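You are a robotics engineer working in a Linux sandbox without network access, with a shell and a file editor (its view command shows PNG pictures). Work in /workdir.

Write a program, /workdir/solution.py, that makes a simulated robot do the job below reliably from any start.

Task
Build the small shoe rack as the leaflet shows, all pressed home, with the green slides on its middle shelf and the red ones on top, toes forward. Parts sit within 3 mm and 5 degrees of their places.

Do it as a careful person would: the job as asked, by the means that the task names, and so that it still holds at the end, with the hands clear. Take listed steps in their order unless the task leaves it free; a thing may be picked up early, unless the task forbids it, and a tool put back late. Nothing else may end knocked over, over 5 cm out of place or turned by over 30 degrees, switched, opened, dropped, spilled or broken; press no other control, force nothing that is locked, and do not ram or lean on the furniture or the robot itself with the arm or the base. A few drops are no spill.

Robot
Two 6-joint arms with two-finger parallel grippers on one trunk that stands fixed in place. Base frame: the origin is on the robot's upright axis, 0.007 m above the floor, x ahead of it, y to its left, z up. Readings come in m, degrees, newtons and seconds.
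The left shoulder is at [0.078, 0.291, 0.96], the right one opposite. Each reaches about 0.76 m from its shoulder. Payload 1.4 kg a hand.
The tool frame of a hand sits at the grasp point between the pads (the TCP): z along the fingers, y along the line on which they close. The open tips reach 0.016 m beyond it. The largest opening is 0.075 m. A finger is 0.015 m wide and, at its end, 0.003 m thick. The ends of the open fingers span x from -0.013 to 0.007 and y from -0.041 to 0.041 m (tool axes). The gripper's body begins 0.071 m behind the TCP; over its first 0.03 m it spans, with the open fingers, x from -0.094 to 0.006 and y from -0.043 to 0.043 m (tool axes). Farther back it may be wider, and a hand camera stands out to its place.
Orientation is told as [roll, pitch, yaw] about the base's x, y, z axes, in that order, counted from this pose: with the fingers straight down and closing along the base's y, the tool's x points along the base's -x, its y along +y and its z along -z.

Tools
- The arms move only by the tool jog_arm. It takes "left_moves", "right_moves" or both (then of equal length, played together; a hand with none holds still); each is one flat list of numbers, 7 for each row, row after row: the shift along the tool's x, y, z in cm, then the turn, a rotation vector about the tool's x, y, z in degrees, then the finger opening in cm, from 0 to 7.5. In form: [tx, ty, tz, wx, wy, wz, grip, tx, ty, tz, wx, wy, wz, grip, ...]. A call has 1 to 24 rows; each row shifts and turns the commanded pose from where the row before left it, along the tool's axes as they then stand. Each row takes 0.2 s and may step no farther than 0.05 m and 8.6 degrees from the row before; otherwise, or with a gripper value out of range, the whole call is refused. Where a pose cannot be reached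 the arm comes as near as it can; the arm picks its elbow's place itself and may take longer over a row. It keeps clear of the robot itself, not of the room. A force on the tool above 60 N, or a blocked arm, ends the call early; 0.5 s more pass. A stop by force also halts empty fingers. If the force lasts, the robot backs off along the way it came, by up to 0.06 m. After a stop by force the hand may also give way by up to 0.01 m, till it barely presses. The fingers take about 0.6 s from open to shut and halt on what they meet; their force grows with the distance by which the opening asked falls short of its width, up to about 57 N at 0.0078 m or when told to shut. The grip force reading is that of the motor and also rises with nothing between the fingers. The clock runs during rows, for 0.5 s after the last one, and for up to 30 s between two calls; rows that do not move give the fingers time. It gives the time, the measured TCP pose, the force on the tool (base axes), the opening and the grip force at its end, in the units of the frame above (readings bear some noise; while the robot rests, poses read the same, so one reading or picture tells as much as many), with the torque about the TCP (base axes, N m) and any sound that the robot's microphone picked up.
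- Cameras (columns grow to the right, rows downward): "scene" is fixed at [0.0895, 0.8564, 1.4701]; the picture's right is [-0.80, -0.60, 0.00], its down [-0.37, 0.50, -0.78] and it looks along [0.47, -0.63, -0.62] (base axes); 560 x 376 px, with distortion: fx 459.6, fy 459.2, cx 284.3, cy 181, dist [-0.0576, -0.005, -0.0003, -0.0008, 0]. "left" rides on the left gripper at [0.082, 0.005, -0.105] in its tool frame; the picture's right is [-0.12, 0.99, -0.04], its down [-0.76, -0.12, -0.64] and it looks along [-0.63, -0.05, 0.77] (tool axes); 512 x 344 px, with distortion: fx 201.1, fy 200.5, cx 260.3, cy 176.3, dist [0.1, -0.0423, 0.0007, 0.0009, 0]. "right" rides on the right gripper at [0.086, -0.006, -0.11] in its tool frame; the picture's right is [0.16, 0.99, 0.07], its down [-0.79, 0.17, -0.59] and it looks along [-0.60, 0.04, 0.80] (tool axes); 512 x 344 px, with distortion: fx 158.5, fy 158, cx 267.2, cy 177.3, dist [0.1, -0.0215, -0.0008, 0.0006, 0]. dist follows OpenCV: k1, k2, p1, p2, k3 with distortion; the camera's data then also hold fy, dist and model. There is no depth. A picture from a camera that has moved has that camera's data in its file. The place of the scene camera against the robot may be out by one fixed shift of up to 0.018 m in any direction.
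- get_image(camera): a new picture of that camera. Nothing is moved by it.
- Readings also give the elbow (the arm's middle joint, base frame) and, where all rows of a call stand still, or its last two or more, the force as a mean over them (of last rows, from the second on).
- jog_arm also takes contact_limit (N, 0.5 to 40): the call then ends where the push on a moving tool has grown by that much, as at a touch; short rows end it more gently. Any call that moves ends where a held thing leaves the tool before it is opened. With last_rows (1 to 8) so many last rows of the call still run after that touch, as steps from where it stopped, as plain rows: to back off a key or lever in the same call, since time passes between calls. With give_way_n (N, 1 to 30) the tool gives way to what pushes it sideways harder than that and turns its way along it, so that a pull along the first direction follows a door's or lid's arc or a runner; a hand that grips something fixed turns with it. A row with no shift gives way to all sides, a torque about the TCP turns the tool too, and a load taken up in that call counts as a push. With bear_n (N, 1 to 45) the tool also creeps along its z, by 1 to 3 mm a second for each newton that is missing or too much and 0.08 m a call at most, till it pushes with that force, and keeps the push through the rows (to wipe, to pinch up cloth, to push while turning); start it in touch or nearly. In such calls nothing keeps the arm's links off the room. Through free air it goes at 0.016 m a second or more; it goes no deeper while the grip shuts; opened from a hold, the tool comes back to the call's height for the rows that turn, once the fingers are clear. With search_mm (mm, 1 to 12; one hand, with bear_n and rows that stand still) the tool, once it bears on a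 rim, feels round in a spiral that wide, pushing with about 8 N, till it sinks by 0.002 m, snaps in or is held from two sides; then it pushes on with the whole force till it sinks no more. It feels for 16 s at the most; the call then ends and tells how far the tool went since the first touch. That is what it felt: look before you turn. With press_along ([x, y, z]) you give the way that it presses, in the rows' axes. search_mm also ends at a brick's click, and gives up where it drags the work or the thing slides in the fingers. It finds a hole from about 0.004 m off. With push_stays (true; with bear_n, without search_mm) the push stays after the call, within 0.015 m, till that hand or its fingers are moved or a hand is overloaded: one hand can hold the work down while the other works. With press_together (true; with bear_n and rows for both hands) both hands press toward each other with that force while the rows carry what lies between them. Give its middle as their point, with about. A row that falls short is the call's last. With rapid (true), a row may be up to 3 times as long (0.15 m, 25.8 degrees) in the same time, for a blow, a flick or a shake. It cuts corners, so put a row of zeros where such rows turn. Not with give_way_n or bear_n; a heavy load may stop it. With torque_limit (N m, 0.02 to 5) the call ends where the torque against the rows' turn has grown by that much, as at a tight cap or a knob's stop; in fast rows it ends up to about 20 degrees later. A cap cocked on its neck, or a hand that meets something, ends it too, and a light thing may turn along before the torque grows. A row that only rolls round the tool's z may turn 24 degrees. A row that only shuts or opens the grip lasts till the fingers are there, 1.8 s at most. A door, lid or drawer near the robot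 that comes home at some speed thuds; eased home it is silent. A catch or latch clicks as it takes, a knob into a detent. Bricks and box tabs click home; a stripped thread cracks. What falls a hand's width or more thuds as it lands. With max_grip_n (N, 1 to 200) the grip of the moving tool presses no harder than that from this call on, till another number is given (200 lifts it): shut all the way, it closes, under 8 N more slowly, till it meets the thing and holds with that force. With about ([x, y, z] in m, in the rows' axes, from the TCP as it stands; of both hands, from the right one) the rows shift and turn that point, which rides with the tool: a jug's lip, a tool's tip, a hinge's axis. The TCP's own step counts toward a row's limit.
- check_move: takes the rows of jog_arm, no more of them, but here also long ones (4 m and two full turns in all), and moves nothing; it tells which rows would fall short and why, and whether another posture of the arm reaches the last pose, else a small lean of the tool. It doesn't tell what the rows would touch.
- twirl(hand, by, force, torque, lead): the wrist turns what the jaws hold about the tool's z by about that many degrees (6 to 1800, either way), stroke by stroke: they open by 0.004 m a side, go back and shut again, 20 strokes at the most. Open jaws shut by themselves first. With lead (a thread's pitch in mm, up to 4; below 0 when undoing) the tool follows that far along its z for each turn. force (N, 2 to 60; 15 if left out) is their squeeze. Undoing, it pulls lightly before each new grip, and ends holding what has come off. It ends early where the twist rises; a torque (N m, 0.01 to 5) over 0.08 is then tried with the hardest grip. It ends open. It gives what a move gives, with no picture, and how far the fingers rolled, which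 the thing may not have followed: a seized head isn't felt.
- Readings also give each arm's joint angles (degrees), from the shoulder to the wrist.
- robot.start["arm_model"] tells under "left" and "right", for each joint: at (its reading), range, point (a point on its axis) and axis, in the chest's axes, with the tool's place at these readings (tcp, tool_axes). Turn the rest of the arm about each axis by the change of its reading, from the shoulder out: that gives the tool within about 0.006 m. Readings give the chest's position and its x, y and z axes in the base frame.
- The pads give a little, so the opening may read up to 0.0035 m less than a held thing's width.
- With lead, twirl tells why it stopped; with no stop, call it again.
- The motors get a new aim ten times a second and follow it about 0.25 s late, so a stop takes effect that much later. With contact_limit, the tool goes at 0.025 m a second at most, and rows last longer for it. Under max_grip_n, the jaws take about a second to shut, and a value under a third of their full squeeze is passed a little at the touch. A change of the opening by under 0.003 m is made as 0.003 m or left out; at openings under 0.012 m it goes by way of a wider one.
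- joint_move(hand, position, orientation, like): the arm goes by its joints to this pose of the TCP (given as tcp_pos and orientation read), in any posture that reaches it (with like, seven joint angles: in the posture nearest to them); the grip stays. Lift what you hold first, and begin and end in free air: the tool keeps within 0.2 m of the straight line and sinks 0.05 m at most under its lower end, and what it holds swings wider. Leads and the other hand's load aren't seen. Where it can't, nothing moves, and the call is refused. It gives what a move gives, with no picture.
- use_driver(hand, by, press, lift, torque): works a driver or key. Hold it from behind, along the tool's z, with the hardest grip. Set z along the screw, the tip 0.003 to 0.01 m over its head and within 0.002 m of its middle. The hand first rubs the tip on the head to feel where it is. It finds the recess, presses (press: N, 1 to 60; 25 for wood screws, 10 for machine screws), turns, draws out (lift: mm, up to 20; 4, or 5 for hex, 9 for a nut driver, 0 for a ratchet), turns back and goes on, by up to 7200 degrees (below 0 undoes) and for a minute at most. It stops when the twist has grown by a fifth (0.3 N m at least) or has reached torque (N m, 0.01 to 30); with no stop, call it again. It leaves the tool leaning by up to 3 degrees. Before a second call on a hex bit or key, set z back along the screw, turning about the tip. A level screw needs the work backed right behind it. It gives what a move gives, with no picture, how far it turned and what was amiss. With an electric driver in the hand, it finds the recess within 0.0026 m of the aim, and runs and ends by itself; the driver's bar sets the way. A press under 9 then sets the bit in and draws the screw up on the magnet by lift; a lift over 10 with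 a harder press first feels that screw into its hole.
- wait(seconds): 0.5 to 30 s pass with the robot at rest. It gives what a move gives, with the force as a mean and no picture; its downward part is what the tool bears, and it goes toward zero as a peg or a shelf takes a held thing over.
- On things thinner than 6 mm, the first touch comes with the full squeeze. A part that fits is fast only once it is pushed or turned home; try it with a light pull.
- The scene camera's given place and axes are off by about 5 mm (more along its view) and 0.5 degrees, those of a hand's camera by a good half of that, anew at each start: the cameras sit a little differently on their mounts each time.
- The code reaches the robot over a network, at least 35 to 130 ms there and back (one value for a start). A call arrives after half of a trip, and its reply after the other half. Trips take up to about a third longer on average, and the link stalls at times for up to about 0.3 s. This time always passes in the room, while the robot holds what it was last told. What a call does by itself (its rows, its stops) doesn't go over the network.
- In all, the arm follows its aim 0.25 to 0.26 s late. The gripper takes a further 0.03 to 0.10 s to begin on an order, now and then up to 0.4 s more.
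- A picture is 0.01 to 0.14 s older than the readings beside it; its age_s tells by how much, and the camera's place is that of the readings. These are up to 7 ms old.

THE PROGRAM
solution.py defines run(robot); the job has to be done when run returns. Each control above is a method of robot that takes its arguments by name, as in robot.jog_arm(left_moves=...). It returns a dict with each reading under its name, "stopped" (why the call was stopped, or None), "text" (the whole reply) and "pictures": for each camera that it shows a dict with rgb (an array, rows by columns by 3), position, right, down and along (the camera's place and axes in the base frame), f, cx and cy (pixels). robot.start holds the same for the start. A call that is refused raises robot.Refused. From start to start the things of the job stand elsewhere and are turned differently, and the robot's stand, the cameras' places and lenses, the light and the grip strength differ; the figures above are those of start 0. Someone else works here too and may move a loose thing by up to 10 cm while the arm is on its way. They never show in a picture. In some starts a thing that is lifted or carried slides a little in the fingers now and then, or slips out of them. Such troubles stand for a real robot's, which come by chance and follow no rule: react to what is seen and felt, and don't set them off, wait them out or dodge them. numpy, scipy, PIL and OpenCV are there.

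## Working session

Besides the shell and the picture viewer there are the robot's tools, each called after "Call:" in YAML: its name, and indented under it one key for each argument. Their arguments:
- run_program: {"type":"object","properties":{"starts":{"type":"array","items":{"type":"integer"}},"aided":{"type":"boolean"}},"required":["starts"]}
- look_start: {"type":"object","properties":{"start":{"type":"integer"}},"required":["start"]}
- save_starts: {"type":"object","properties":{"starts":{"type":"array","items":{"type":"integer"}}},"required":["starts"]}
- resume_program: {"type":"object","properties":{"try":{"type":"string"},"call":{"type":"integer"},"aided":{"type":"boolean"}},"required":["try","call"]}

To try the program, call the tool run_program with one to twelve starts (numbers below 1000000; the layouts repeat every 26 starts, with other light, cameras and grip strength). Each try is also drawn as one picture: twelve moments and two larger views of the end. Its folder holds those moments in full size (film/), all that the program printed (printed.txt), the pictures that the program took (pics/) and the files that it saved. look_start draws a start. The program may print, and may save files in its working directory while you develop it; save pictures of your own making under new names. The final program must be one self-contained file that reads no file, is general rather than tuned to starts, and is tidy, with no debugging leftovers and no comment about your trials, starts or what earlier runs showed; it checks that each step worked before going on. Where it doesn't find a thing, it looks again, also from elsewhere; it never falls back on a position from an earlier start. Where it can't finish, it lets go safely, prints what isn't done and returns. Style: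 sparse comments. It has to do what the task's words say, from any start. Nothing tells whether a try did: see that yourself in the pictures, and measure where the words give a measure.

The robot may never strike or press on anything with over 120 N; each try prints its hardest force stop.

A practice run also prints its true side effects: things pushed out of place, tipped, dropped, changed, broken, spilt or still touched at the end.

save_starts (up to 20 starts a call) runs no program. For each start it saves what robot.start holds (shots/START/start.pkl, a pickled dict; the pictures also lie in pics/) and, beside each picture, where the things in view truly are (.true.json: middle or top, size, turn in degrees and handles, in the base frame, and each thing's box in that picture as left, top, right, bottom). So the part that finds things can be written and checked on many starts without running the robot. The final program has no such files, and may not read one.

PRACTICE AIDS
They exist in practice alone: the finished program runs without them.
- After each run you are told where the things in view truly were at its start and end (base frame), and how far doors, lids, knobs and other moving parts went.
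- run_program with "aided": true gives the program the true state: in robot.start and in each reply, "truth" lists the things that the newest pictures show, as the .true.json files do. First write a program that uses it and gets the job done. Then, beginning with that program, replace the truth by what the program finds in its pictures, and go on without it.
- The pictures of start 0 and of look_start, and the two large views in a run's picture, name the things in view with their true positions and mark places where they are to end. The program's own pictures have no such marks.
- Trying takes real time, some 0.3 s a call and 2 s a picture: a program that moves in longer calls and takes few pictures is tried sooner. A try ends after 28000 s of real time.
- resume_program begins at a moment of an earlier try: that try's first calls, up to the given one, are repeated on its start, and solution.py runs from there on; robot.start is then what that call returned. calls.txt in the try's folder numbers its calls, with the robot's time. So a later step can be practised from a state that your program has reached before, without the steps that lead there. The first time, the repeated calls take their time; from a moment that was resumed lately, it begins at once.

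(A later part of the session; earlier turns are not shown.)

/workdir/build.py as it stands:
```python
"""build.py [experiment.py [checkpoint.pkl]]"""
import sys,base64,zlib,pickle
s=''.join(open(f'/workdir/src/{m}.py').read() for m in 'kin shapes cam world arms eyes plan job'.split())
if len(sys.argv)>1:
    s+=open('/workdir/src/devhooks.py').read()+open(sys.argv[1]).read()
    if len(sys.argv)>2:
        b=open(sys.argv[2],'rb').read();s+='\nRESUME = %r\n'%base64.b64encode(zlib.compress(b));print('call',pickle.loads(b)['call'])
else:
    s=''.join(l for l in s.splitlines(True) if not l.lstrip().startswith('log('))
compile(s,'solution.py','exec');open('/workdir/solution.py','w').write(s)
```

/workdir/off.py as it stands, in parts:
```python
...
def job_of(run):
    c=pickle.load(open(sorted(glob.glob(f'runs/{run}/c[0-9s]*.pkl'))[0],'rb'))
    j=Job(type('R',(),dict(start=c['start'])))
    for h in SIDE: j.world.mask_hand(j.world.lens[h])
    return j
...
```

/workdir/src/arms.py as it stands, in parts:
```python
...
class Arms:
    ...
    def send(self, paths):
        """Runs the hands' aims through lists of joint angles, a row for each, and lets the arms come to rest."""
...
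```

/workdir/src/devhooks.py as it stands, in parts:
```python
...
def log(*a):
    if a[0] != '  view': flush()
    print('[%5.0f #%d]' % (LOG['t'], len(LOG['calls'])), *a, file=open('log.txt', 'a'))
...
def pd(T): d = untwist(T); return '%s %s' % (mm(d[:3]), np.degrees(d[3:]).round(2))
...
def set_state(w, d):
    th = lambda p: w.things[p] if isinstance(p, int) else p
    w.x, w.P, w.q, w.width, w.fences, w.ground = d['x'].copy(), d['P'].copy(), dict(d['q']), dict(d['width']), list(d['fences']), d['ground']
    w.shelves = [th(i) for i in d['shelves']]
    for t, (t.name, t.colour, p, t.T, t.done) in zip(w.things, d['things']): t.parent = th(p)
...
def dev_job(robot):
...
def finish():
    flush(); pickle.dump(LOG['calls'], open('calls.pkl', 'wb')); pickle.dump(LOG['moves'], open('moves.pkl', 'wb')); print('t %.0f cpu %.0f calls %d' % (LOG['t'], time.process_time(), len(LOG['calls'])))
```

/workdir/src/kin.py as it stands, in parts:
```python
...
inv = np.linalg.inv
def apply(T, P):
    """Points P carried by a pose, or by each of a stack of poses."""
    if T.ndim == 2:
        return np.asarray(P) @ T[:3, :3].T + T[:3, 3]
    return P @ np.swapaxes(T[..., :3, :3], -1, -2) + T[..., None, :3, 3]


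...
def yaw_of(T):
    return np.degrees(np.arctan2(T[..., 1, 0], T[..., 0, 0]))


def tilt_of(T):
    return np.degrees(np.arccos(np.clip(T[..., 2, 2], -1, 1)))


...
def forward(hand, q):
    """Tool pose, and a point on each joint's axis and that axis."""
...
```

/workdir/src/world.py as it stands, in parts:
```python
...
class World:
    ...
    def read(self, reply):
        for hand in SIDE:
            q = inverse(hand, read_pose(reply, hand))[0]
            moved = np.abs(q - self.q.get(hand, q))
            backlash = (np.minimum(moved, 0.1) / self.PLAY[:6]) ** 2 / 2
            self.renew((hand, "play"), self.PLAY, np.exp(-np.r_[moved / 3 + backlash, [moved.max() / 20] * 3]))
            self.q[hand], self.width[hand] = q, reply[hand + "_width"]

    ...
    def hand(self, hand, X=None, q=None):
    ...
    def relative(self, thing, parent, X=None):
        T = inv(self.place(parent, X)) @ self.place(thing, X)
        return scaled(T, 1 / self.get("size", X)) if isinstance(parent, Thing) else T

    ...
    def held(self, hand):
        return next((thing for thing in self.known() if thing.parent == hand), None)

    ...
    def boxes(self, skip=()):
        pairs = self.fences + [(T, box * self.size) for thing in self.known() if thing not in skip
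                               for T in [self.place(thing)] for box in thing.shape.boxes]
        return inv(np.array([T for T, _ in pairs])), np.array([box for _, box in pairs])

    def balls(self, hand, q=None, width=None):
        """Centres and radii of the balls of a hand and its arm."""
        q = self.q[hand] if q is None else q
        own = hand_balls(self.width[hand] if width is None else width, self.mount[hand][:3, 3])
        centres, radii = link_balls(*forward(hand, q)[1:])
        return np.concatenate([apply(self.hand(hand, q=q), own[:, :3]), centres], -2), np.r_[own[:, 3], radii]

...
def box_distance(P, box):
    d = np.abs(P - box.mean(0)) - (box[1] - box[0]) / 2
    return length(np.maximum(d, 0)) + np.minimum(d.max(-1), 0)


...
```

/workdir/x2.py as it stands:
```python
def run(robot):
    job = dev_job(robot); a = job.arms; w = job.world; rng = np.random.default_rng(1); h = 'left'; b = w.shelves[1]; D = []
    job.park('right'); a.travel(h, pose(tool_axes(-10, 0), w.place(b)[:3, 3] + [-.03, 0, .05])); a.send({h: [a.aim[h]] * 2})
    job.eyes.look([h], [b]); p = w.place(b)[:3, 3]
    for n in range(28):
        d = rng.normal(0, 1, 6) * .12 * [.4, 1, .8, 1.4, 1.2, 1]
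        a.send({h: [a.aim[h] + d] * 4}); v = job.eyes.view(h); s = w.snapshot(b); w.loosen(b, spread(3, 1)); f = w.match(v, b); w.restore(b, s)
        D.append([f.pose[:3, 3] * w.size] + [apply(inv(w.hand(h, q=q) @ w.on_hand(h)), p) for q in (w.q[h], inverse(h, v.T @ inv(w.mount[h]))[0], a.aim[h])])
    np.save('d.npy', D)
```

```bash
cd /workdir && cat src/devhooks.py dev.py off.py sheet.py mock.py tr.py; ls runs; ls runs/018_start4 | head -80
```

```text
# ---- dev only
import sys, pickle, time, traceback, copy
np.set_printoptions(precision=4, suppress=True, linewidth=200)
LOG = dict(t=0.0, n=0, truth=[], views=[], calls=[], moves=[])
def log(*a):
    if a[0] != '  view': flush()
    print('[%5.0f #%d]' % (LOG['t'], len(LOG['calls'])), *a, file=open('log.txt', 'a'))
def mm(v): return (np.asarray(v) * 1000).round(1)
def pd(T): d = untwist(T); return '%s %s' % (mm(d[:3]), np.degrees(d[3:]).round(2))
class Spy:
    def __init__(s, r): s.r = r; s.start = r.start; s.Refused = r.Refused; LOG['truth'] = r.start.get('truth') or []; 
    def jog_arm(s, **k):
        r = s.r.jog_arm(**k); LOG['t'] = r['time']
        ex = [l for l in r['text'].split('\n') if not l.startswith(('left_', 'right_', 'time', 'chest')) and 'joints allow' not in l]
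        if ex or r['stopped']: log('ROBOT', r['stopped'], ex)
        LOG['calls'].append({a: b for a, b in r.items() if a not in ('pictures', 'truth', 'text')})
        return r
    def get_image(s, **k):
        r = s.r.get_image(**k); LOG['truth'] = r.get('truth') or []; LOG['calls'].append(k); return r
def state(w):
    ix = lambda p: w.things.index(p) if isinstance(p, Thing) else p
    return dict(x=w.x.copy(), P=w.P.copy(), q=dict(w.q), width=dict(w.width), fences=list(w.fences), ground=getattr(w, 'ground', None), shelves=[ix(t) for t in w.shelves],
                things=[(t.name, t.colour, ix(t.parent), t.T, t.done) for t in w.things])
def flush():
    for v in LOG['views']:
        im = cv2.resize(v.rgb, None, fx=2, fy=2, interpolation=cv2.INTER_CUBIC)
        for ok, f in v.drawn:
            for u, m in zip(f.uv, f.met): cv2.circle(im, tuple(int(a) for a in u * 2 + 1), 1, ((0, 255, 0) if ok else (255, 255, 0)) if m else (255, 0, 0), -1)
        cv2.imwrite('o%03d.jpg' % v.n, (im if v.camera == 'scene' else im[::-1, ::-1])[..., ::-1])
        log('  view', v.n, v.camera, ' '.join(v.notes))
    LOG['views'] = []
def hook():
    ov, om, ol, os_, osend = World.view, World.match, World.locate, World.search, Arms.send
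    def view(w, camera, picture):
        any(u.notes for u in LOG['views']) and flush(); v = ov(w, camera, picture); LOG['n'] += 1; v.n = LOG['n']; v.drawn = []; v.notes = []; LOG['views'].append(v)
        pickle.dump(dict(cam=camera, pic=picture, state=state(w), truth=LOG['truth'], t=LOG['t'], call=len(LOG['calls'])), open('v%03d.pkl' % v.n, 'wb'))
        return v
    def match(w, v, t): w.last = om(w, v, t); return w.last
    def locate(w, v, t, *a, **k):
        r = ol(w, v, t, *a, **k); f = w.last
        if f and hasattr(v, 'notes'):
            v.notes.append('%s%s%d(%d,%.2f,%.1f)' % ('' if r else '!', t.name[:2] if 'block' not in t.name else 'BL', w.things.index(t), f.count, f.share, getattr(f, 'surprise', 0)))
            if f.count: v.drawn.append((r, f))
        return r
    def search(w, v, t, *a, **k):
        r = os_(w, v, t, *a, **k)
        if hasattr(v, 'notes'):
            v.notes.append('S:%s%d=%s' % (t.name[:2], w.things.index(t), r and '%d,%.2f' % (t.fit.count, t.fit.share)))
            if r: v.drawn.append((r, t.fit))
        return r
    def send(a, paths):
        flush(); a0, q0 = dict(a.aim), dict(a.world.q)
        try: osend(a, paths)
        finally: LOG['moves'] += [(h, sys._getframe(1).f_code.co_name, a0[h], q0[h], a.aim[h], a.world.q[h], np.array(p), a.force[h], LOG['t']) for h, p in paths.items()]
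    World.view, World.match, World.locate, World.search, Arms.send = view, match, locate, search, send
def compare(w, truth):
    out = []
    for t in w.known():
        T = w.place(t); c = apply(T, t.shape.middle * w.size)
        o = [u for u in truth if t.name in u['name'] and ('block' in t.name) == ('block' in u['name'])]
        if o and t.shape is not TUBE:
            u = min(o, key=lambda u: length(c - u['centre']))
            out.append('%s %s %.1f' % (t.name[:3], mm(c - u['centre']).round(0), wrap(yaw_of(T) - u['yaw'], 360 if t.shape is SLIDE else 180)))
    return ' | '.join(out)

def set_state(w, d):
    th = lambda p: w.things[p] if isinstance(p, int) else p
    w.x, w.P, w.q, w.width, w.fences, w.ground = d['x'].copy(), d['P'].copy(), dict(d['q']), dict(d['width']), list(d['fences']), d['ground']
    w.shelves = [th(i) for i in d['shelves']]
    for t, (t.name, t.colour, p, t.T, t.done) in zip(w.things, d['things']): t.parent = th(p)
def checkpoint(job, name):
    a = job.arms; log('CHECKPOINT', name)
    pickle.dump(dict(state=state(job.world), arms={k: v for k, v in vars(a).items() if k not in ('robot', 'world')}, start={k: v for k, v in a.robot.start.items() if k != 'truth'}, call=len(LOG['calls'])), open('c%s.pkl' % name, 'wb'))
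def dev_job(robot):
    hook(); robot = Spy(robot)
    if 'RESUME' not in globals():
        job = Job(robot); job.eyes.survey(); flush()
        if robot.start.get('truth'): log(compare(job.world, robot.start['truth']), job.world.size)
        return job
    import base64, zlib
    c = pickle.loads(zlib.decompress(base64.b64decode(RESUME))); robot.start = c['start']; LOG['calls'] = [None] * c['call']
    job = Job(robot)
    for h in SIDE: job.world.mask_hand(job.world.lens[h])
    set_state(job.world, c['state']); vars(job.arms).update(c['arms'])
    return job
def trace(cls, *names):
    def wrap_(f, n):
        def g(s, *a, **k):
            flush(); log('>', n, *[x if isinstance(x, str) else '%s%d' % (x.name, s.world.things.index(x)) if isinstance(x, Thing) else 'tilt %.0f' % (180 - tilt_of(x.T)) if isinstance(x, Grip) else '' for x in a])
            return f(s, *a, **k)
        return g
    for n in names: setattr(cls, n, wrap_(getattr(cls, n), n))
def finish():
    flush(); pickle.dump(LOG['calls'], open('calls.pkl', 'wb')); pickle.dump(LOG['moves'], open('moves.pkl', 'wb')); print('t %.0f cpu %.0f calls %d' % (LOG['t'], time.process_time(), len(LOG['calls'])))
import pickle,json,sys,os,glob,time
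PIXEL_CENTRE=0.0
for _m in os.environ.get('MODS','kin cam').split(): exec(compile(open(f'/workdir/src/{_m}.py').read(),f'src/{_m}.py','exec'))
from tr import truth,start
np.set_printoptions(precision=4,suppress=True,linewidth=170)
def tpose(t,top=True):
    return pose(rz(t['yaw']),[*t['centre'][:2],t['foot_top_z'][1 if top else 0]])
def thing(T,n): return [t for t in T if n in t['name']]
def grid(ims,n):
    ims=list(ims);ims+=[ims[0]*0]*(-len(ims)%n)
    return np.vstack([np.hstack(ims[i:i+n]) for i in range(0,len(ims),n)])
def show(im,name='a'): cv2.imwrite(f'/workdir/v/{name}.png',np.ascontiguousarray(im[...,::-1] if im.ndim==3 else im))
def rect(v,T,hx,hy,res):
    X,Y=np.meshgrid(np.arange(-hx,hx,res),np.arange(hy,-hy,-res))
    uv,ok=v.project(apply(T,np.stack([X,Y,0*X],-1)))
    return cv2.remap(v.rgb,uv.astype(np.float32),None,cv2.INTER_CUBIC)*ok[...,None].astype(np.uint8)
COL=[(200,0,0),(0,140,0),(0,0,220),(200,120,0),(150,0,150),(0,150,150),(0,0,0)]
def plot(series,w=250,h=230,title='',line=True):
    im=np.full((h,w,3),255,np.uint8);A=np.vstack([np.c_[a,b] for a,b in series]);lo,hi=A.min(0),A.max(0)+1e-9
    f=lambda p:np.int32((p-lo)/(hi-lo)*[w-45,30-h]+[38,h-18])
    o=f(np.zeros(2));cv2.line(im,(int(o[0]),0),(int(o[0]),h),(200,)*3);cv2.line(im,(0,int(o[1])),(w,int(o[1])),(200,)*3)
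    for k,(a,b) in enumerate(series):
        p=f(np.c_[a,b])
        if line: cv2.polylines(im,[p],False,COL[k%7],1,cv2.LINE_AA)
        for u in p: cv2.circle(im,tuple(u),2,COL[k%7],-1)
    for t,u in(('%.2g'%lo[0],(30,h-4)),('%.2g'%hi[0],(w-35,h-4)),('%.2g'%lo[1],(0,h-18)),('%.2g'%hi[1],(0,12)),(title,(w//2,12))): cv2.putText(im,t,u,0,.38,(0,0,0))
    return im
"""Offline replay helpers."""
import os,sys
os.environ['MODS']='kin shapes cam world arms eyes plan job devhooks';os.environ['OMP_NUM_THREADS']=os.environ['OPENBLAS_NUM_THREADS']='1'
exec(open('/workdir/dev.py').read())
def log(*a): print(*a)
def job_of(run):
    c=pickle.load(open(sorted(glob.glob(f'runs/{run}/c[0-9s]*.pkl'))[0],'rb'))
    j=Job(type('R',(),dict(start=c['start'])))
    for h in SIDE: j.world.mask_hand(j.world.lens[h])
    return j
def at_view(j,run,n):
    d=pickle.load(open(f'runs/{run}/v{n:03d}.pkl','rb'));set_state(j.world,d['state']);v=j.world.view(d['cam'],d['pic']);v.truth=d['truth'];return v
def overlay(w,v,things=None,k=2,fits=()):
    im=cv2.resize(v.rgb,None,fx=k,fy=k,interpolation=cv2.INTER_CUBIC)
    for t in (w.known() if things is None else things):
        T=scaled(inv(w.camera(v.camera))@w.place(t),1/w.size);uv,ok=v.project(apply(T,t.shape.edges(inv(T)[:3,3])[:,:3]))
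        for u in uv[ok]: cv2.circle(im,tuple(int(a) for a in (u+.5)*k),0 if k<3 else 1,(255,0,255),-1)
    for f in fits:
        if f and f.count:
            for u,m in zip(f.uv,f.met): cv2.circle(im,tuple(int(a) for a in (u+.5)*k),1,(0,255,0) if m else (255,0,0),-1)
    cv2.drawContours(im,[c*k for c in cv2.findContours(v.mask,cv2.RETR_LIST,cv2.CHAIN_APPROX_SIMPLE)[0]],-1,(255,255,0))
    return im if v.camera=='scene' else im[::-1,::-1]
import sys,cv2,numpy as np,glob
ims=[];cols=2;W=800
for a in sys.argv[1:]:
    if a.startswith('c='): cols=int(a[2:]);W=1600//cols
    elif 'start' in a: d='runs/'+a
    else: ims.append(cv2.imread('%s/o%03d.jpg'%(d,int(a))))
ims=[cv2.resize(i,(W,W*344//512),interpolation=cv2.INTER_AREA) for i in ims];ims+=[ims[0]*0]*(-len(ims)%cols)
cv2.imwrite('v/a.png',np.vstack([np.hstack(ims[i:i+cols]) for i in range(0,len(ims),cols)]))
"""Kinematic dry run of the planner on the true layouts."""
import os,sys
os.environ['MODS']='kin shapes cam world arms eyes plan job';os.environ['OMP_NUM_THREADS']=os.environ['OPENBLAS_NUM_THREADS']='1'
exec(open('dev.py').read())
def log(*a): pass
def mm(v): return v
def world_from_truth(job,i):
    w=job.world;T=truth(i);s=thing(T,'blue')[0]['size'][0]/.3
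    w.x[w.at['size']]=s;w.x[w.at['floor']]=thing(T,'blue')[0]['foot_top_z'][0]
    for sh,c in zip(w.shelves,('blue','cream','pink')):
        sh.name,sh.colour=c+' shelf',c;t=thing(T,c)[0];w.put(sh,None,pose(rz(t['yaw']),[*t['centre'][:2],w.floor+.03*s]),spread(1,1))
    B=thing(T,'block') or (i<14 and thing(truth(i+26),'block'))
    B=tpose(B[0],0) if B else w.place(w.shelves[0])@w.facing(w.shelves[0])@shift(y=-.168);B[2,3]=w.floor
    w.put(w.block,None,B,spread(1,1))
    L=thing(T,'green')+thing(T,'red')
    if len(L)<4:
        for j in (i+26,i-26):
            if 0<=j<40: L+=[t for t in thing(truth(j),'slide') if min(length(np.subtract(t['centre'],u['centre'])[:2]) for u in L)>.05]
    for sl in w.slides:
        t=next((t for t in L if sl.colour in t['name']),None)
        if t: L.remove(t);w.put(sl,None,pose(rz(t['yaw']),[*t['centre'][:2],w.floor]),spread(1,1))
        else: sl.done=True
    w.mark_out()
    for h in SIDE: w.mask_hand(w.lens[h]);w.q[h]=job.arms.aim[h]=inverse(h,lookout(h,2))[0]
OUT=[];ROWS=[0]
def send(a,paths):
    for h,p in paths.items(): a.aim[h]=a.world.q[h]=np.array(p[-1]);ROWS[0]+=len(p)+2.5
    for h in paths:
        if a.opening[h]>0: a.world.width[h]=a.opening[h]
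Arms.send=send;Arms.STICKING=np.zeros(6)
def press(a,h,p,f,done): a.snaps+=1;return True
Arms.press=press
Eyes.look=lambda e,c,t: set(t)
otake=Job.take
def take(j,hand,th,grip):
    og=j.arms.grip
    def g(h,o): og(h,o);j.world.width[h]=o or grip.width-.001
    j.arms.grip=g
    try: otake(j,hand,th,grip)
    finally: del j.arms.grip
    H=j.world.hand(hand);OUT.append('%s%d'%(hand[0],(180-tilt_of(H))*(1 if H[2,0]<.01 else -1)))
Job.take=take
def dry(i):
    job=Job(type('R',(),dict(start=start(i))));world_from_truth(job,i);OUT.clear();ROWS[0]=0;t=time.time()
    for name,f,a in job.steps():
        for k in range(2):
            try: f(*a);break
            except Trouble as e: OUT.append('<%s>'%e)
            except IndexError: OUT.append('<none>');break
        else: break
        OUT.append('|' if 'tube' not in name else '')
    print(i,' '.join(filter(None,OUT)),'%.0fs sim %.0fs cpu'%(ROWS[0]*.2,time.time()-t),flush=True)
    return job
if __name__=='__main__':
    for i in map(int,sys.argv[1:]): dry(i)
import json,pickle,numpy as np
def truth(i):
    out=[]
    for c in ('scene','left','right'):
        for t in json.load(open(f'shots/{i}/pics/000_{c}.true.json'))['things']:
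            if not any(o['name']==t['name'] and o['centre']==t['centre'] for o in out): out.append(t)
    return out
def start(i): return pickle.load(open(f'shots/{i}/start.pkl','rb'))
003_start0
004_start0
005_start0
006_start0
006_start3
007_start0
008_start0
008_start10
008_start11
008_start13
008_start4
008_start6
009_start0
010_start0
010_start33
011_start16
011_start4
012_start16
012_start4
013_start16
013_start4
014_start16
015_start4
016_start16
017_start16
018_start0
018_start16
018_start4
c0.pkl
c1.pkl
c2.pkl
c3.pkl
c4.pkl
calls.pkl
calls.txt
cs0.pkl
cs1.pkl
cs2.pkl
cs3.pkl
cs4.pkl
film
film.png
log.txt
moves.pkl
o001.jpg
o002.jpg
o003.jpg
o004.jpg
o005.jpg
o006.jpg
o007.jpg
o008.jpg
o009.jpg
o010.jpg
o011.jpg
o012.jpg
o013.jpg
o014.jpg
o015.jpg
o016.jpg
o017.jpg
o018.jpg
o019.jpg
o020.jpg
o021.jpg
o022.jpg
o023.jpg
o024.jpg
o025.jpg
o026.jpg
o027.jpg
o028.jpg
o029.jpg
o030.jpg
o031.jpg
o032.jpg
o033.jpg
o034.jpg
o035.jpg
o036.jpg
o037.jpg
o038.jpg
o039.jpg
o040.jpg
o041.jpg
o042.jpg
o043.jpg
o044.jpg
o045.jpg
o046.jpg
o047.jpg
o048.jpg
o049.jpg
o050.jpg
o051.jpg
o052.jpg
o053.jpg
o054.jpg
o055.jpg
o056.jpg
o057.jpg
o058.jpg
o059.jpg
o060.jpg
o061.jpg
o062.jpg
o063.jpg
o064.jpg
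```

```bash
cd /workdir && for r in 018_start4 018_start16 018_start0; do echo == $r; sed -n '/STEP 4/,$p' runs/$r/log.txt | cut -c1-220 | head -48; done
```

```text
== 018_start4
[  230 #190] STEP 4 the cream shelf
[  234 #191] > take right cream shelf2 tilt 48
[  236 #194]   view 100 right bl1(284,0.84,0.8) cr2(445,0.91,1.2)
[  236 #194]   view 101 scene bl1(547,0.99,0.2) cr2(332,0.89,0.2) pi0(592,1.00,0.3)
[  238 #197]   view 102 right bl1(174,0.74,0.2) cr2(409,0.89,0.2)
[  238 #197]   view 103 scene bl1(546,0.99,0.1) cr2(311,0.92,0.1) pi0(592,1.00,0.1)
[  241 #200]   view 104 right cr2(135,0.81,0.9)
[  241 #200]   view 105 scene bl1(546,0.99,0.1) cr2(296,0.95,0.1) pi0(592,1.00,0.1)
[  241 #200] grip miss [ 2.   0.1 -0.3] [-0.06  0.25 -0.03]
[  253 #204] CHECKPOINT s4
[  253 #206]   view 106 right !bl1(31,0.15,1.2) !cr2(51,0.31,2.6) !bl1(39,0.20,1.8) bl1(177,0.83,3.6) !cr2(63,0.40,0.6) !cr2(54,0.43,2.5)
[  253 #206]   view 107 scene !bl1(59,0.23,0.1) !pi0(78,0.13,0.1) !cr2(138,0.26,1.4) !bl1(73,0.28,0.6) !bl1(129,0.52,1.2) !cr2(281,0.51,2.4) cr2(508,0.94,2.1)
[  253 #206] seen [ 36.2 -67.3 -50.5] [-44.7 -50.5  63.1] [ 32.5 -30.  -52.8] [-48.4 -13.2  60.8] [-4.   0.  -1.1]
[  253 #206] Traceback (most recent call last):
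  File "solution.py", line 1718, in run
    checkpoint(job, n); log('STEP', n, name); f(*a)
                                              ~^^^^
  File "solution.py", line 1589, in set_shelf
    self.seat(hand, below, T, CORNERS - SHELF_HEIGHT * UP)
    ~~~~~~~~~^^^^^^^^^^^^^^^^^^^^^^^^^^^^^^^^^^^^^^^^^^^^^
  File "solution.py", line 1713, in seat
    checkpoint(j, 's%d' % n); return oseat(j, hand, parent, T, spots)
                                     ~~~~~^^^^^^^^^^^^^^^^^^^^^^^^^^^
  File "solution.py", line 1558, in seat
    arms.glide(hand, goal(0.012))
    ~~~~~~~~~~^^^^^^^^^^^^^^^^^^^
  File "solution.py", line 1024, in glide
    path = self.joints(hand, blend(here, goal, np.linspace(0, 1, 2 + int(gap(here, goal)[0] / 0.01))[1:]))
  File "solution.py", line 1018, in joints
    raise Trouble("a pose is out of reach")
<run_path>.Trouble: a pose is out of reach

== 018_start16
[  218 #176] STEP 4 the cream shelf
[  221 #177] > take left cream shelf0 tilt 36
[  225 #177] ROBOT None ['heard: thud']
[  225 #180]   view 93 left !bl1(101,0.23,0.9) cr0(488,0.99,1.1)
[  225 #180]   view 94 scene !bl1(29,0.24,0.8) cr0(591,1.00,0.5) pi2(85,1.00,0.3)
[  227 #183]   view 95 left !bl1(71,0.24,2.4) cr0(421,0.93,0.8)
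[  227 #183]   view 96 scene !bl1(32,0.25,0.5) cr0(578,0.99,0.3)
[  230 #186]   view 97 left !bl1(26,0.25,1.6) cr0(316,0.92,0.9)
[  230 #186]   view 98 scene !bl1(31,0.20,0.4) cr0(557,0.99,0.1)
[  230 #186] grip miss [6.5 0.8 0.3] [-0.01  1.17  0.35]
[  241 #190] CHECKPOINT s4
[  241 #192]   view 99 left !bl1(16,0.21,1.1) cr0(292,0.85,0.9) !bl1(18,0.21,2.2) !bl1(24,0.31,1.5)
[  241 #192]   view 100 scene !bl1(110,0.23,0.3) cr0(111,0.69,0.6) !bl1(111,0.23,0.5) !bl1(230,0.52,3.8)
[  241 #192] seen [-4.6  1.7 21.6] [-7.4  2.1 24.3] [-4.5  3.  17.8] [-7.3  3.5 20.5] [-3.3  0.  -3.1]
[  243 #193] > watch right  
[  246 #197]   view 101 left !bl1(10,0.12,1.1) cr0(297,0.86,0.2) !bl1(14,0.18,1.6) !bl1(17,0.23,1.0)
[  246 #197]   view 102 right !bl1(78,0.14,0.6) pi2(85,0.91,0.4) cr0(309,0.84,1.5) !bl1(95,0.18,0.2) !bl1(311,0.60,4.4)
[  246 #197]   view 103 scene !bl1(85,0.18,0.2) cr0(104,0.63,0.2) !bl1(98,0.21,0.6) bl1(292,0.82,5.0)
[  246 #197] seen [-75.8  49.1   9.7] [ 5.2 49.9  9.6] [-75.5  12.3   8.8] [ 5.5 13.1  8.6] [ 2.  -0.4 -0.2]
[  254 #201]   view 104 left !bl1(0,0.00,0.0) pi2(183,0.99,0.4) cr0(293,0.85,0.2)
[  254 #201]   view 105 right bl1(519,0.92,1.7) pi2(77,1.00,0.3) cr0(241,0.88,0.8)
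[  254 #201] seen [-4.7  3.8 -0.1] [-3.4  4.1  1.4] [-4.7  3.3 -0.3] [-3.4  3.5  1.2] [0.9 0.4 0.3]
[  258 #204]   view 106 left !bl1(0,0.00,0.0) pi2(193,0.98,0.6) cr0(293,0.85,0.1)
[  258 #204]   view 107 right bl1(509,0.90,0.8) pi2(76,0.99,0.2) cr0(252,0.92,0.4)
[  258 #204] seen [0.1 0.8 0.5] [-1.   0.6  2.9] [ 0.   1.4 -0.2] [-1.2  1.2  2.1] [-0.4  0.3 -0.7]
[  261 #207]   view 108 left !bl1(0,0.00,0.0) pi2(190,0.99,0.8) cr0(295,0.86,0.1)
[  261 #207]   view 109 right bl1(505,0.90,0.5) pi2(76,0.99,0.1) cr0(245,0.88,1.1)
[  261 #207] seen [-0.9  1.1 -1.4] [-0.4  1.2 -0.3] [-0.9  0.9 -2.5] [-0.4  1.  -1.4] [ 1.9 -0.9 -0.2]
[  265 #210]   view 110 left bl1(73,0.91,0.9) pi2(197,0.99,0.3) cr0(293,0.85,0.1)
[  265 #210]   view 111 right bl1(538,0.96,0.3) pi2(76,0.99,0.1) cr0(246,0.90,0.4)
[  265 #210] seen [2.7 0.5 2.8] [1.3 0.3 2.4] [2.6 1.1 3.1] [1.2 0.9 2.6] [ 0.6 -0.7 -0.6]
[  268 #213]   view 112 left bl1(75,0.95,0.5) pi2(196,1.00,0.2) cr0(295,0.85,0.1)
[  268 #213]   view 113 right bl1(538,0.96,0.3) pi2(76,0.99,0.1) cr0(232,0.86,0.5)
[  268 #213] seen [0.7 0.6 4.8] [-0.2  0.4  4.5] [0.6 1.  4.8] [-0.2  0.8  4.6] [ 0.5 -0.3 -0.3]
[  268 #213] sink
[  271 #216]   view 114 left bl1(66,0.89,0.4) pi2(185,0.98,0.4) cr0(298,0.86,0.2)
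[  271 #216]   view 115 right bl1(521,0.93,0.2) pi2(76,0.99,0.1) cr0(272,0.92,0.4)
[  271 #216] seen [ 0.3  0.3 -4.3] [-0.1  0.3 -4.5] [ 0.3  0.5 -4.4] [-0.2  0.5 -4.6] [-0.8  1.1 -0.7]
[  273 #219]   view 116 left pi2(175,0.98,0.5) cr0(292,0.85,0.1)
[  273 #219]   view 117 right bl1(518,0.92,0.2) pi2(76,0.99,0.1) cr0(290,0.91,0.4)
[  273 #219] seen [  0.7   0.1 -10.4] [  0.5   0.  -10.7] [  0.7   0.2 -10.4] [  0.5   0.1 -10.7] [ 0.2  1.2 -1.4]
[  273 #219] > release left blue shelf1
[  277 #221] CHECKPOINT 5
== 018_start0
[  202 #162] STEP 4 the cream shelf
[  205 #163] > take right cream shelf2 tilt 18
[  208 #166]   view 86 right bl1(183,1.00,1.2) cr2(458,0.99,0.6)
[  208 #166]   view 87 scene bl1(506,0.99,0.3) cr2(188,0.93,0.2) pi0(587,0.99,0.4)
[  210 #169]   view 88 right bl1(155,0.98,1.5) cr2(427,0.98,0.8)
[  210 #169]   view 89 scene bl1(505,0.99,0.1) cr2(183,0.91,0.2) pi0(586,0.99,0.2)
[  213 #172]   view 90 right bl1(117,0.97,0.6) cr2(349,0.96,0.8)
[  213 #172]   view 91 scene bl1(505,0.99,0.1) cr2(180,0.89,0.2) pi0(586,0.99,0.1)
[  213 #172] grip miss [ 0.9 -0.2  2.8] [0.13 0.72 0.25]
[  218 #175] > hand_over right 
[  221 #176] > take left cream shelf2 tilt 90
[  227 #181]   view 92 left !cr2(69,0.53,0.9)
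[  227 #181]   view 93 right cr2(319,0.86,0.9)
[  227 #181]   view 94 scene bl1(515,0.99,0.1) pi0(585,0.99,0.1) cr2(493,0.98,0.8)
[  229 #185]   view 95 left cr2(68,0.61,1.1)
[  229 #185]   view 96 right cr2(316,0.86,0.3)
[  229 #185]   view 97 scene bl1(515,0.99,0.1) pi0(586,0.99,0.1) cr2(448,0.99,0.3)
[  232 #189]   view 98 left !cr2(39,0.51,1.0)
[  232 #189]   view 99 right cr2(302,0.85,0.2)
[  232 #189]   view 100 scene bl1(515,0.99,0.1) pi0(586,0.99,0.1) cr2(399,0.98,0.2)
[  232 #189] grip miss [-1.5 -3.8  0.8] [ 0.53 -0.26  0.34]
[  236 #191] > release right
[  244 #195] CHECKPOINT s4
[  244 #197]   view 101 left bl1(477,0.96,1.1)
[  244 #197]   view 102 scene bl1(430,0.98,0.1) pi0(585,0.99,0.1) cr2(570,1.00,1.1)
[  244 #197] seen [ 1.   1.5 21.6] [ 2.4  1.5 25. ] [ 1.   0.9 20.3] [ 2.4  0.9 23.6] [-0.6  0.4  0.3]
[  246 #198] > watch right  
[  250 #202]   view 103 left bl1(429,0.94,1.3)
[  250 #202]   view 104 right bl1(302,0.92,0.9) cr2(380,0.88,1.7)
[  250 #202]   view 105 scene bl1(391,0.97,0.1) pi0(586,0.99,0.1) cr2(571,1.00,0.5)
[  250 #202] seen [-0.7  3.8  9.6] [-1.9  3.7 11.6] [-0.7  4.3  9.5] [-1.9  4.2 11.4] [-0.5  1.4 -0.1]
[  253 #205]   view 106 left bl1(397,0.93,1.3)
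[  253 #205]   view 107 right bl1(278,0.93,0.3) cr2(418,0.89,0.9)
[  253 #205] seen [ 0.  -0.5 -1.6] [ 1.  -0.5  3.3] [ 0.  -0.9 -3. ] [ 1.  -0.9  1.9] [-0.5  1.4  0.7]
[  256 #208]   view 108 left bl1(407,0.94,0.4)
[  256 #208]   view 109 right bl1(285,0.93,0.2) cr2(401,0.88,0.5)
[  256 #208] seen [ 0.9 -0.2  1.7] [ 0.7 -0.2  3.4] [ 0.9 -0.1  1.3] [ 0.7 -0.1  3. ] [-0.9  1.5 -0.4]
[  260 #211]   view 110 left bl1(404,0.92,0.5)
[  260 #211]   view 111 right bl1(284,0.90,0.2) cr2(396,0.89,0.5)
[  260 #211] seen [-0.7  0.8  3.7] [-0.9  0.8  3.5] [-0.7  0.9  3.7] [-0.9  0.9  3.4] [-1.6  1.3  1.1]
[  263 #214]   view 112 left bl1(385,0.93,0.6)
[  263 #214]   view 113 right bl1(281,0.92,0.2) cr2(412,0.91,0.4)
[  263 #214] seen [ 0.1 -1.   2. ] [ 0.5 -1.   1.1] [ 0.1 -1.2  2.2] [ 0.5 -1.2  1.3] [-0.6  0.4  0.4]
[  266 #217]   view 114 left bl1(395,0.93,1.0)
[  266 #217]   view 115 right bl1(281,0.90,0.2) cr2(413,0.91,0.3)
[  266 #217] seen [-0.4  0.3  2.3] [-0.5  0.3  1.8] [-0.4  0.4  2.4] [-0.5  0.4  1.8] [-0.7  1.6  0.8]
[  266 #217] sink
[  268 #220]   view 116 left bl1(335,0.92,0.5)
```

View /workdir/runs/018_start4/film.png

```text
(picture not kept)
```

```bash
cd /workdir && sed -n '/STEP 3/,/STEP 4/p' runs/018_start16/log.txt | tail -12 | cut -c1-200; python sheet.py c=2 018_start16 91 92 93 94; python - <<'E'
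exec(open('off.py').read())
M=pickle.load(open('runs/018_start16/moves.pkl','rb'))
for m in M:
    if 205<m[-1]<228: print(m[0],m[1],m[-1],len(m[6]),m[7],forward(m[0],m[3])[0][:3,3],forward(m[0],m[5])[0][:3,3], (m[4]-m[5]).round(1))
E
```

```text
[  203 #163] seen [ 0.8 -0.1  1.8] [-0.3 -0.5  0.3]
[  203 #163] sink
[  205 #166]   view 89 right bl1(383,0.95,0.3) cr0(362,0.99,0.5) pi2(344,0.97,0.4) tu10(44,0.85,0.4)
[  205 #166]   view 90 left bl1(462,0.96,0.4) pi2(362,1.00,0.2) tu10(48,0.77,0.6)
[  205 #166] seen [ 1.  -0.  -3.1] [ 0.  -0.7  0.7]
[  208 #169]   view 91 right bl1(375,0.95,0.5) cr0(351,0.99,0.4) pi2(352,0.98,0.3) tu10(46,0.96,0.1)
[  208 #169]   view 92 left bl1(464,0.96,0.4) pi2(353,1.00,0.2) tu10(41,0.75,0.4)
[  208 #169] seen [  0.6  -0.3 -10.4] [ 1.   1.3 10. ]
[  213 #172] ROBOT None ['heard: snap']
[  214 #174] > release right
[  218 #176] CHECKPOINT 4
[  218 #176] STEP 4 the cream shelf
right sink 205.4 4 [ 0.  -0.7  0.7] [ 0.4236 -0.1545  0.8913] [ 0.4241 -0.1542  0.8861] [ 0.   0.3  0.1 -0.3 -0.2  0.4]
right sink 207.7 4 [ 1.   1.3 10. ] [ 0.4241 -0.1542  0.8861] [ 0.424  -0.1544  0.8785] [ 0.1  0.4  0.1 -0.4 -0.2  0.4]
right press 209.3 1 [ 1.4  0.2 21.3] [ 0.424  -0.1544  0.8785] [ 0.4231 -0.1549  0.8771] [ 0.1  1.1  0.5  0.4 -0.   0.1]
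right press 210.6 1 [ 0.2  0.1 27.1] [ 0.4231 -0.1549  0.8771] [ 0.4213 -0.1563  0.8735] [ 0.1  1.3  1.   0.3 -0.   0.1]
right press 211.8 1 [-2.3  0.4 28.6] [ 0.4213 -0.1563  0.8735] [ 0.4209 -0.1569  0.871 ] [ 0.2  1.5  1.3  0.2 -0.1  0.1]
right press 213.0 1 [-0.1  0.2 36.8] [ 0.4209 -0.1569  0.871 ] [ 0.4202 -0.1577  0.8689] [ 0.3  2.   1.2  0.6 -0.2  0.2]
right press 214.4 2 [0.9 1.2 2.4] [ 0.4202 -0.1577  0.8689] [ 0.4239 -0.1548  0.8783] [ 0.1  0.1 -0.2  0.2 -0.1 -0. ]
right grip 215.9 1 [ 2.4  1.2 -0.6] [ 0.4239 -0.1548  0.8783] [ 0.4231 -0.1553  0.8777] [ 0.1  0.1 -0.4  0.1 -0.1  0. ]
right glide 218.2 6 [ 0.3  0.  -1. ] [ 0.4231 -0.1553  0.8777] [ 0.4219 -0.1557  0.9394] [-0.  -0.3 -0.   0.4  0.2 -0. ]
right travel 220.7 7 [0.7 1.3 1.3] [ 0.4219 -0.1557  0.9394] [ 0.2541 -0.3142  1.0479] [ 0.9 -0.5 -0.5  1.3  0.1  0.5]
left travel 225.0 16 [ 0.3 -0.1  0.5] [0.4684 0.0155 0.9842] [0.4057 0.1484 0.8406] [-0.1  0.3  0.5  0.1 -0.3 -0.8]
left glide 226.9 2 [-0.5 -0.5  1.6] [0.4057 0.1484 0.8406] [0.3931 0.1492 0.8157] [ 0.1  0.5 -0.2 -0.5 -0.5 -0.6]
```

View /workdir/v/a.png

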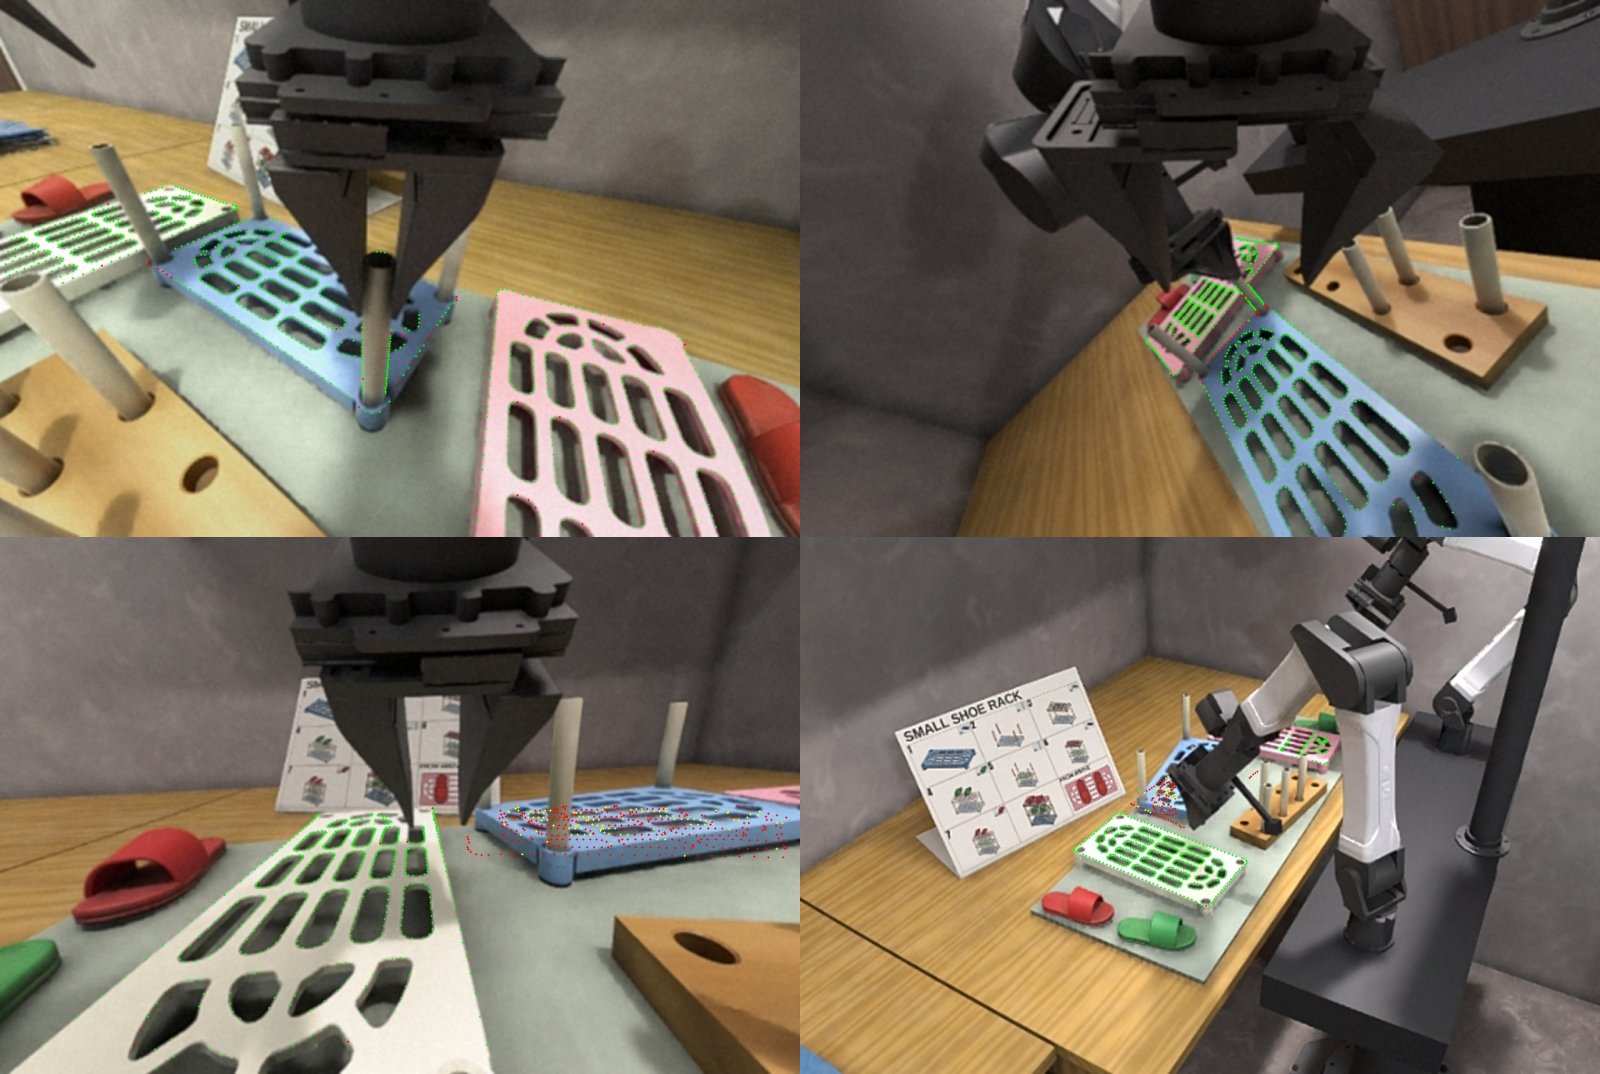

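```bash
cd /workdir && cat runs/018_start16/printed.txt | cut -c1-300 | head; ls runs/018_start16/film; sed -n 175,179p runs/018_start16/calls.txt | cut -c1-250; python - <<'E'
exec(open('off.py').read())
run='018_start16'
j=job_of(run);w=j.world
c=pickle.load(open(f'runs/{run}/c4.pkl','rb'));set_state(w,c['state'])
M=pickle.load(open(f'runs/{run}/moves.pkl','rb'))
m=[m for m in M if abs(m[-1]-225)<.1][0]
w.q['right']=[m for m in M if abs(m[-1]-220.7)<.1][0][5]
P=np.vstack([m[3],m[6]])
fr,bx=w.boxes()
for q in P:
    C,r=w.balls('left',q,0.075)
    d=np.array([box_distance(apply(T,C),b)-r for T,b in zip(fr,bx)])
    k,i=np.unravel_index(d.argmin(),d.shape)
    print(q.round(0),w.hand('left',q=q)[:3,3].round(3),'%.3f'%d.min(),'box',k,inv(fr[k])[:3,3].round(2),'ball',i,C[i].round(3))
print(w.floor,w.size)
E
```

```text
t 277 cpu 39 calls 221
00_0s.png
01_20s.png
02_37s.png
03_60s.png
04_89s.png
05_102s.png
06_132s.png
07_155s.png
08_189s.png
09_230s.png
10_247s.png
11_277s.png
175 215.9 s jog_arm
176 218.2 s jog_arm
177 220.7 s jog_arm
178 225.0 s jog_arm
179 225.1 s get_image
[-33.  22.  85.  43. -20.  93.] [0.473 0.018 0.979] 0.078 box 0 [0. 0. 0.] ball 51 [0.093 0.278 1.009]
[-33.  22.  86.  41. -19.  90.] [0.475 0.023 0.973] 0.078 box 0 [0. 0. 0.] ball 51 [0.093 0.279 1.009]
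[-32.  21.  89.  38. -17.  83.] [0.475 0.037 0.962] 0.065 box 38 [0.47 0.1  0.77] ball 1 [0.449 0.046 0.931]
[-32.  20.  92.  36. -15.  75.] [0.474 0.051 0.951] 0.053 box 38 [0.47 0.1  0.77] ball 1 [0.446 0.055 0.921]
[-31.  20.  95.  33. -12.  68.] [0.472 0.063 0.941] 0.042 box 38 [0.47 0.1  0.77] ball 1 [0.443 0.064 0.911]
[-30.  19.  97.  31. -10.  61.] [0.47  0.076 0.931] 0.034 box 38 [0.47 0.1  0.77] ball 1 [0.44  0.071 0.902]
[-30.  19. 100.  28.  -8.  53.] [0.467 0.087 0.921] 0.029 box 38 [0.47 0.1  0.77] ball 1 [0.437 0.078 0.894]
[-29.  18. 103.  26.  -6.  46.] [0.463 0.099 0.912] 0.028 box 38 [0.47 0.1  0.77] ball 1 [0.434 0.084 0.886]
[-28.  17. 106.  23.  -3.  39.] [0.459 0.109 0.903] 0.025 box 38 [0.47 0.1  0.77] ball 0 [0.497 0.125 0.902]
[-28.  17. 109.  21.  -1.  32.] [0.454 0.119 0.894] 0.026 box 38 [0.47 0.1  0.77] ball 4 [0.492 0.134 0.896]
[-27.  16. 111.  18.   1.  25.] [0.45  0.128 0.886] 0.026 box 38 [0.47 0.1  0.77] ball 5 [0.433 0.096 0.867]
[-27.  16. 114.  16.   3.  17.] [0.445 0.137 0.878] 0.026 box 38 [0.47 0.1  0.77] ball 11 [0.432 0.098 0.872]
[-26.  15. 117.  14.   5.  10.] [0.439 0.143 0.869] 0.027 box 38 [0.47 0.1  0.77] ball 11 [0.431 0.103 0.865]
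[-27.  15. 121.  11.   8.   1.] [0.428 0.145 0.858] 0.032 box 38 [0.47 0.1  0.77] ball 17 [0.425 0.102 0.869]
[-27.  14. 124.   9.  10.  -7.] [0.418 0.147 0.848] 0.037 box 38 [0.47 0.1  0.77] ball 17 [0.421 0.104 0.861]
[-27.  14. 127.   6.  12. -15.] [0.408 0.149 0.838] 0.042 box 38 [0.47 0.1  0.77] ball 17 [0.417 0.108 0.854]
[-28.  13. 129.   5.  13. -19.] [0.404 0.15  0.834] 0.036 box 4 [0.46 0.21 0.78] ball 0 [0.411 0.189 0.821]
0.7538987732719316 0.9405537332372044
```

```bash
cd /workdir && python - <<'E'
exec(open('off.py').read())
run='018_start4'
j=job_of(run);w=j.world
c=pickle.load(open(f'runs/{run}/cs4.pkl','rb'));set_state(w,c['state'])
M=pickle.load(open(f'runs/{run}/moves.pkl','rb'))
C_=pickle.load(open(f'runs/{run}/calls.pkl','rb'))
for c in C_[-9:]:
    if 'time' in c: print(c['time'],c['right_width'],c['right_grasp_force'],c['right_contact_force'],c['right_moment'])
sh=w.held('right');print(inv(w.relative(sh,'right')))
fr,bx=w.boxes([sh])
for m in M:
  if m[-1]>241:
    print(m[0],m[1],m[-1],len(m[6]),m[7],(m[4]-m[5]).round(1))
    for q in np.vstack([m[3],m[6]])[::2]:
        T=w.hand('right',q=q)@w.relative(sh,'right');C=apply(T,sh.shape.points*w.size)
        d=np.array([box_distance(apply(T_,C),b) for T_,b in zip(fr,bx)])
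        k,i=np.unravel_index(d.argmin(),d.shape)
        print('  ',q.round(0),T[:3,3].round(3),'yaw %.0f tilt %.0f'%(yaw_of(T),tilt_of(T)),'%.3f'%d.min(),'box',k,inv(fr[k])[:3,3].round(2))
E
```

```text
240.8 0.0259 0.1 [-0.6, 0.3, 0.6] [0.01, 0.03, 0.02]
242.6 0.0259 0.0 [1.3, 0.4, -1.2] [0.02, 0.02, -0.02]
244.0 0.0123 58.7 [0.2, -0.1, 0.0] [0.08, -0.01, -0.02]
245.8 0.0123 59.2 [-1.0, -0.3, -2.4] [0.07, 0.04, 0.0]
253.1 0.0123 59.4 [-4.0, 0.0, -1.1] [-0.09, 0.1, -0.02]
[[ 0.6682 -0.0001 -0.744   0.0567]
 [-0.0001 -1.      0.     -0.0663]
 [-0.744   0.     -0.6682  0.0003]
 [ 0.      0.      0.      1.    ]]
right glide 242.6 2 [ 1.3  0.4 -1.2] [ 0.  -0.1 -0.  -0.3 -0.5 -0.4]
   [ 26.  33. 123. -19. -21.  22.] [ 0.53  -0.204  0.78 ] yaw 177 tilt 1 0.017 box 10 [0.59 0.03 0.78]
   [ 26.  33. 123. -20. -21.  22.] [ 0.533 -0.206  0.784] yaw 177 tilt 1 0.018 box 10 [0.59 0.03 0.78]
right grip 244.0 1 [ 0.2 -0.1  0. ] [ 0.  -0.2 -0.1 -0.2 -0.4 -0.3]
   [ 26.  33. 123. -19. -21.  22.] [ 0.531 -0.205  0.781] yaw 177 tilt 1 0.017 box 10 [0.59 0.03 0.78]
right glide 245.8 4 [-1.  -0.3 -2.4] [-0.  -0.3 -0.3  0.4 -0.   0.1]
   [ 26.  33. 123. -19. -21.  22.] [ 0.532 -0.205  0.781] yaw 177 tilt 1 0.017 box 10 [0.59 0.03 0.78]
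   [ 26.  29. 122. -15. -21.  22.] [ 0.531 -0.205  0.801] yaw 177 tilt 1 0.017 box 10 [0.59 0.03 0.78]
   [ 26.  26. 121. -10. -21.  22.] [ 0.531 -0.205  0.823] yaw 177 tilt 1 0.021 box 29 [ 0.52 -0.1   0.77]
right travel 253.1 19 [-4.   0.  -1.1] [ 0.   0.6 -1.  -0.4  0.9 -0.9]
   [ 26.  26. 121. -11. -21.  22.] [ 0.53  -0.205  0.82 ] yaw 177 tilt 1 0.019 box 12 [0.59 0.03 0.78]
   [ 21.  23. 110.   7. -15.  17.] [ 0.554 -0.221  0.861] yaw 180 tilt 6 0.032 box 28 [ 0.64 -0.11  0.77]
   [16. 20. 98. 26. -8. 10.] [ 0.563 -0.247  0.915] yaw -177 tilt 12 0.036 box 1 [0.6  0.03 0.78]
   [11. 17. 86. 44. -2.  4.] [ 0.554 -0.274  0.968] yaw -173 tilt 16 0.044 box 1 [0.6  0.03 0.78]
   [ 6. 15. 76. 61.  3. -1.] [ 0.529 -0.297  1.018] yaw -170 tilt 20 0.069 box 1 [0.6  0.03 0.78]
   [  8.  20.  71.  62.  11. -10.] [ 0.554 -0.249  1.01 ] yaw -155 tilt 20 0.042 box 1 [0.6  0.03 0.78]
   [ 11.  26.  66.  61.  18. -21.] [ 0.58  -0.185  0.993] yaw -139 tilt 18 0.024 box 1 [0.6  0.03 0.78]
   [ 14.  32.  61.  60.  26. -31.] [ 0.596 -0.117  0.979] yaw -124 tilt 14 0.027 box 1 [0.6  0.03 0.78]
   [ 17.  39.  57.  59.  34. -41.] [ 0.6   -0.048  0.966] yaw -110 tilt 8 0.051 box 1 [0.6  0.03 0.78]
   [ 20.  45.  52.  58.  42. -52.] [0.594 0.02  0.956] yaw -96 tilt 2 0.027 box 27 [0.66 0.17 0.77]
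```

```bash
cd /workdir && sed -n 200,205p runs/018_start4/calls.txt && python - <<'E'
import pickle,numpy as np
M=pickle.load(open('/workdir/runs/018_start4/moves.pkl','rb'))
m=M[-1]
open('/workdir/x2.py','w').write('''
def run(robot):
    now = robot.start
    job = dev_job(robot); w = job.world; w.read(now); job.arms.aim['right'] = np.array(%r)
    P = np.array(%r); sh = w.held('right'); T0 = w.relative(sh, 'right')
    def look():
        s = job.eyes.look(['right', 'scene'], [sh]); log('rel', bool(s), pd(w.relative(sh, 'right') @ inv(T0)), w.width['right'])
    look()
    job.arms.send({'right': [job.arms.aim['right']] * 15}); look()
    for k in range(0, 16, 4):
        job.arms.send({'right': P[k:k + 4]}); look()
    finish()
'''%(m[2].tolist(),m[6].tolist()))
E
python build.py x2.py runs/018_start4/cs4.pkl
```

```text
200 241.0 s get_image
201 242.6 s jog_arm
202 244.0 s jog_arm
203 245.8 s jog_arm
204 253.1 s jog_arm
205 253.2 s get_image
call 204
```

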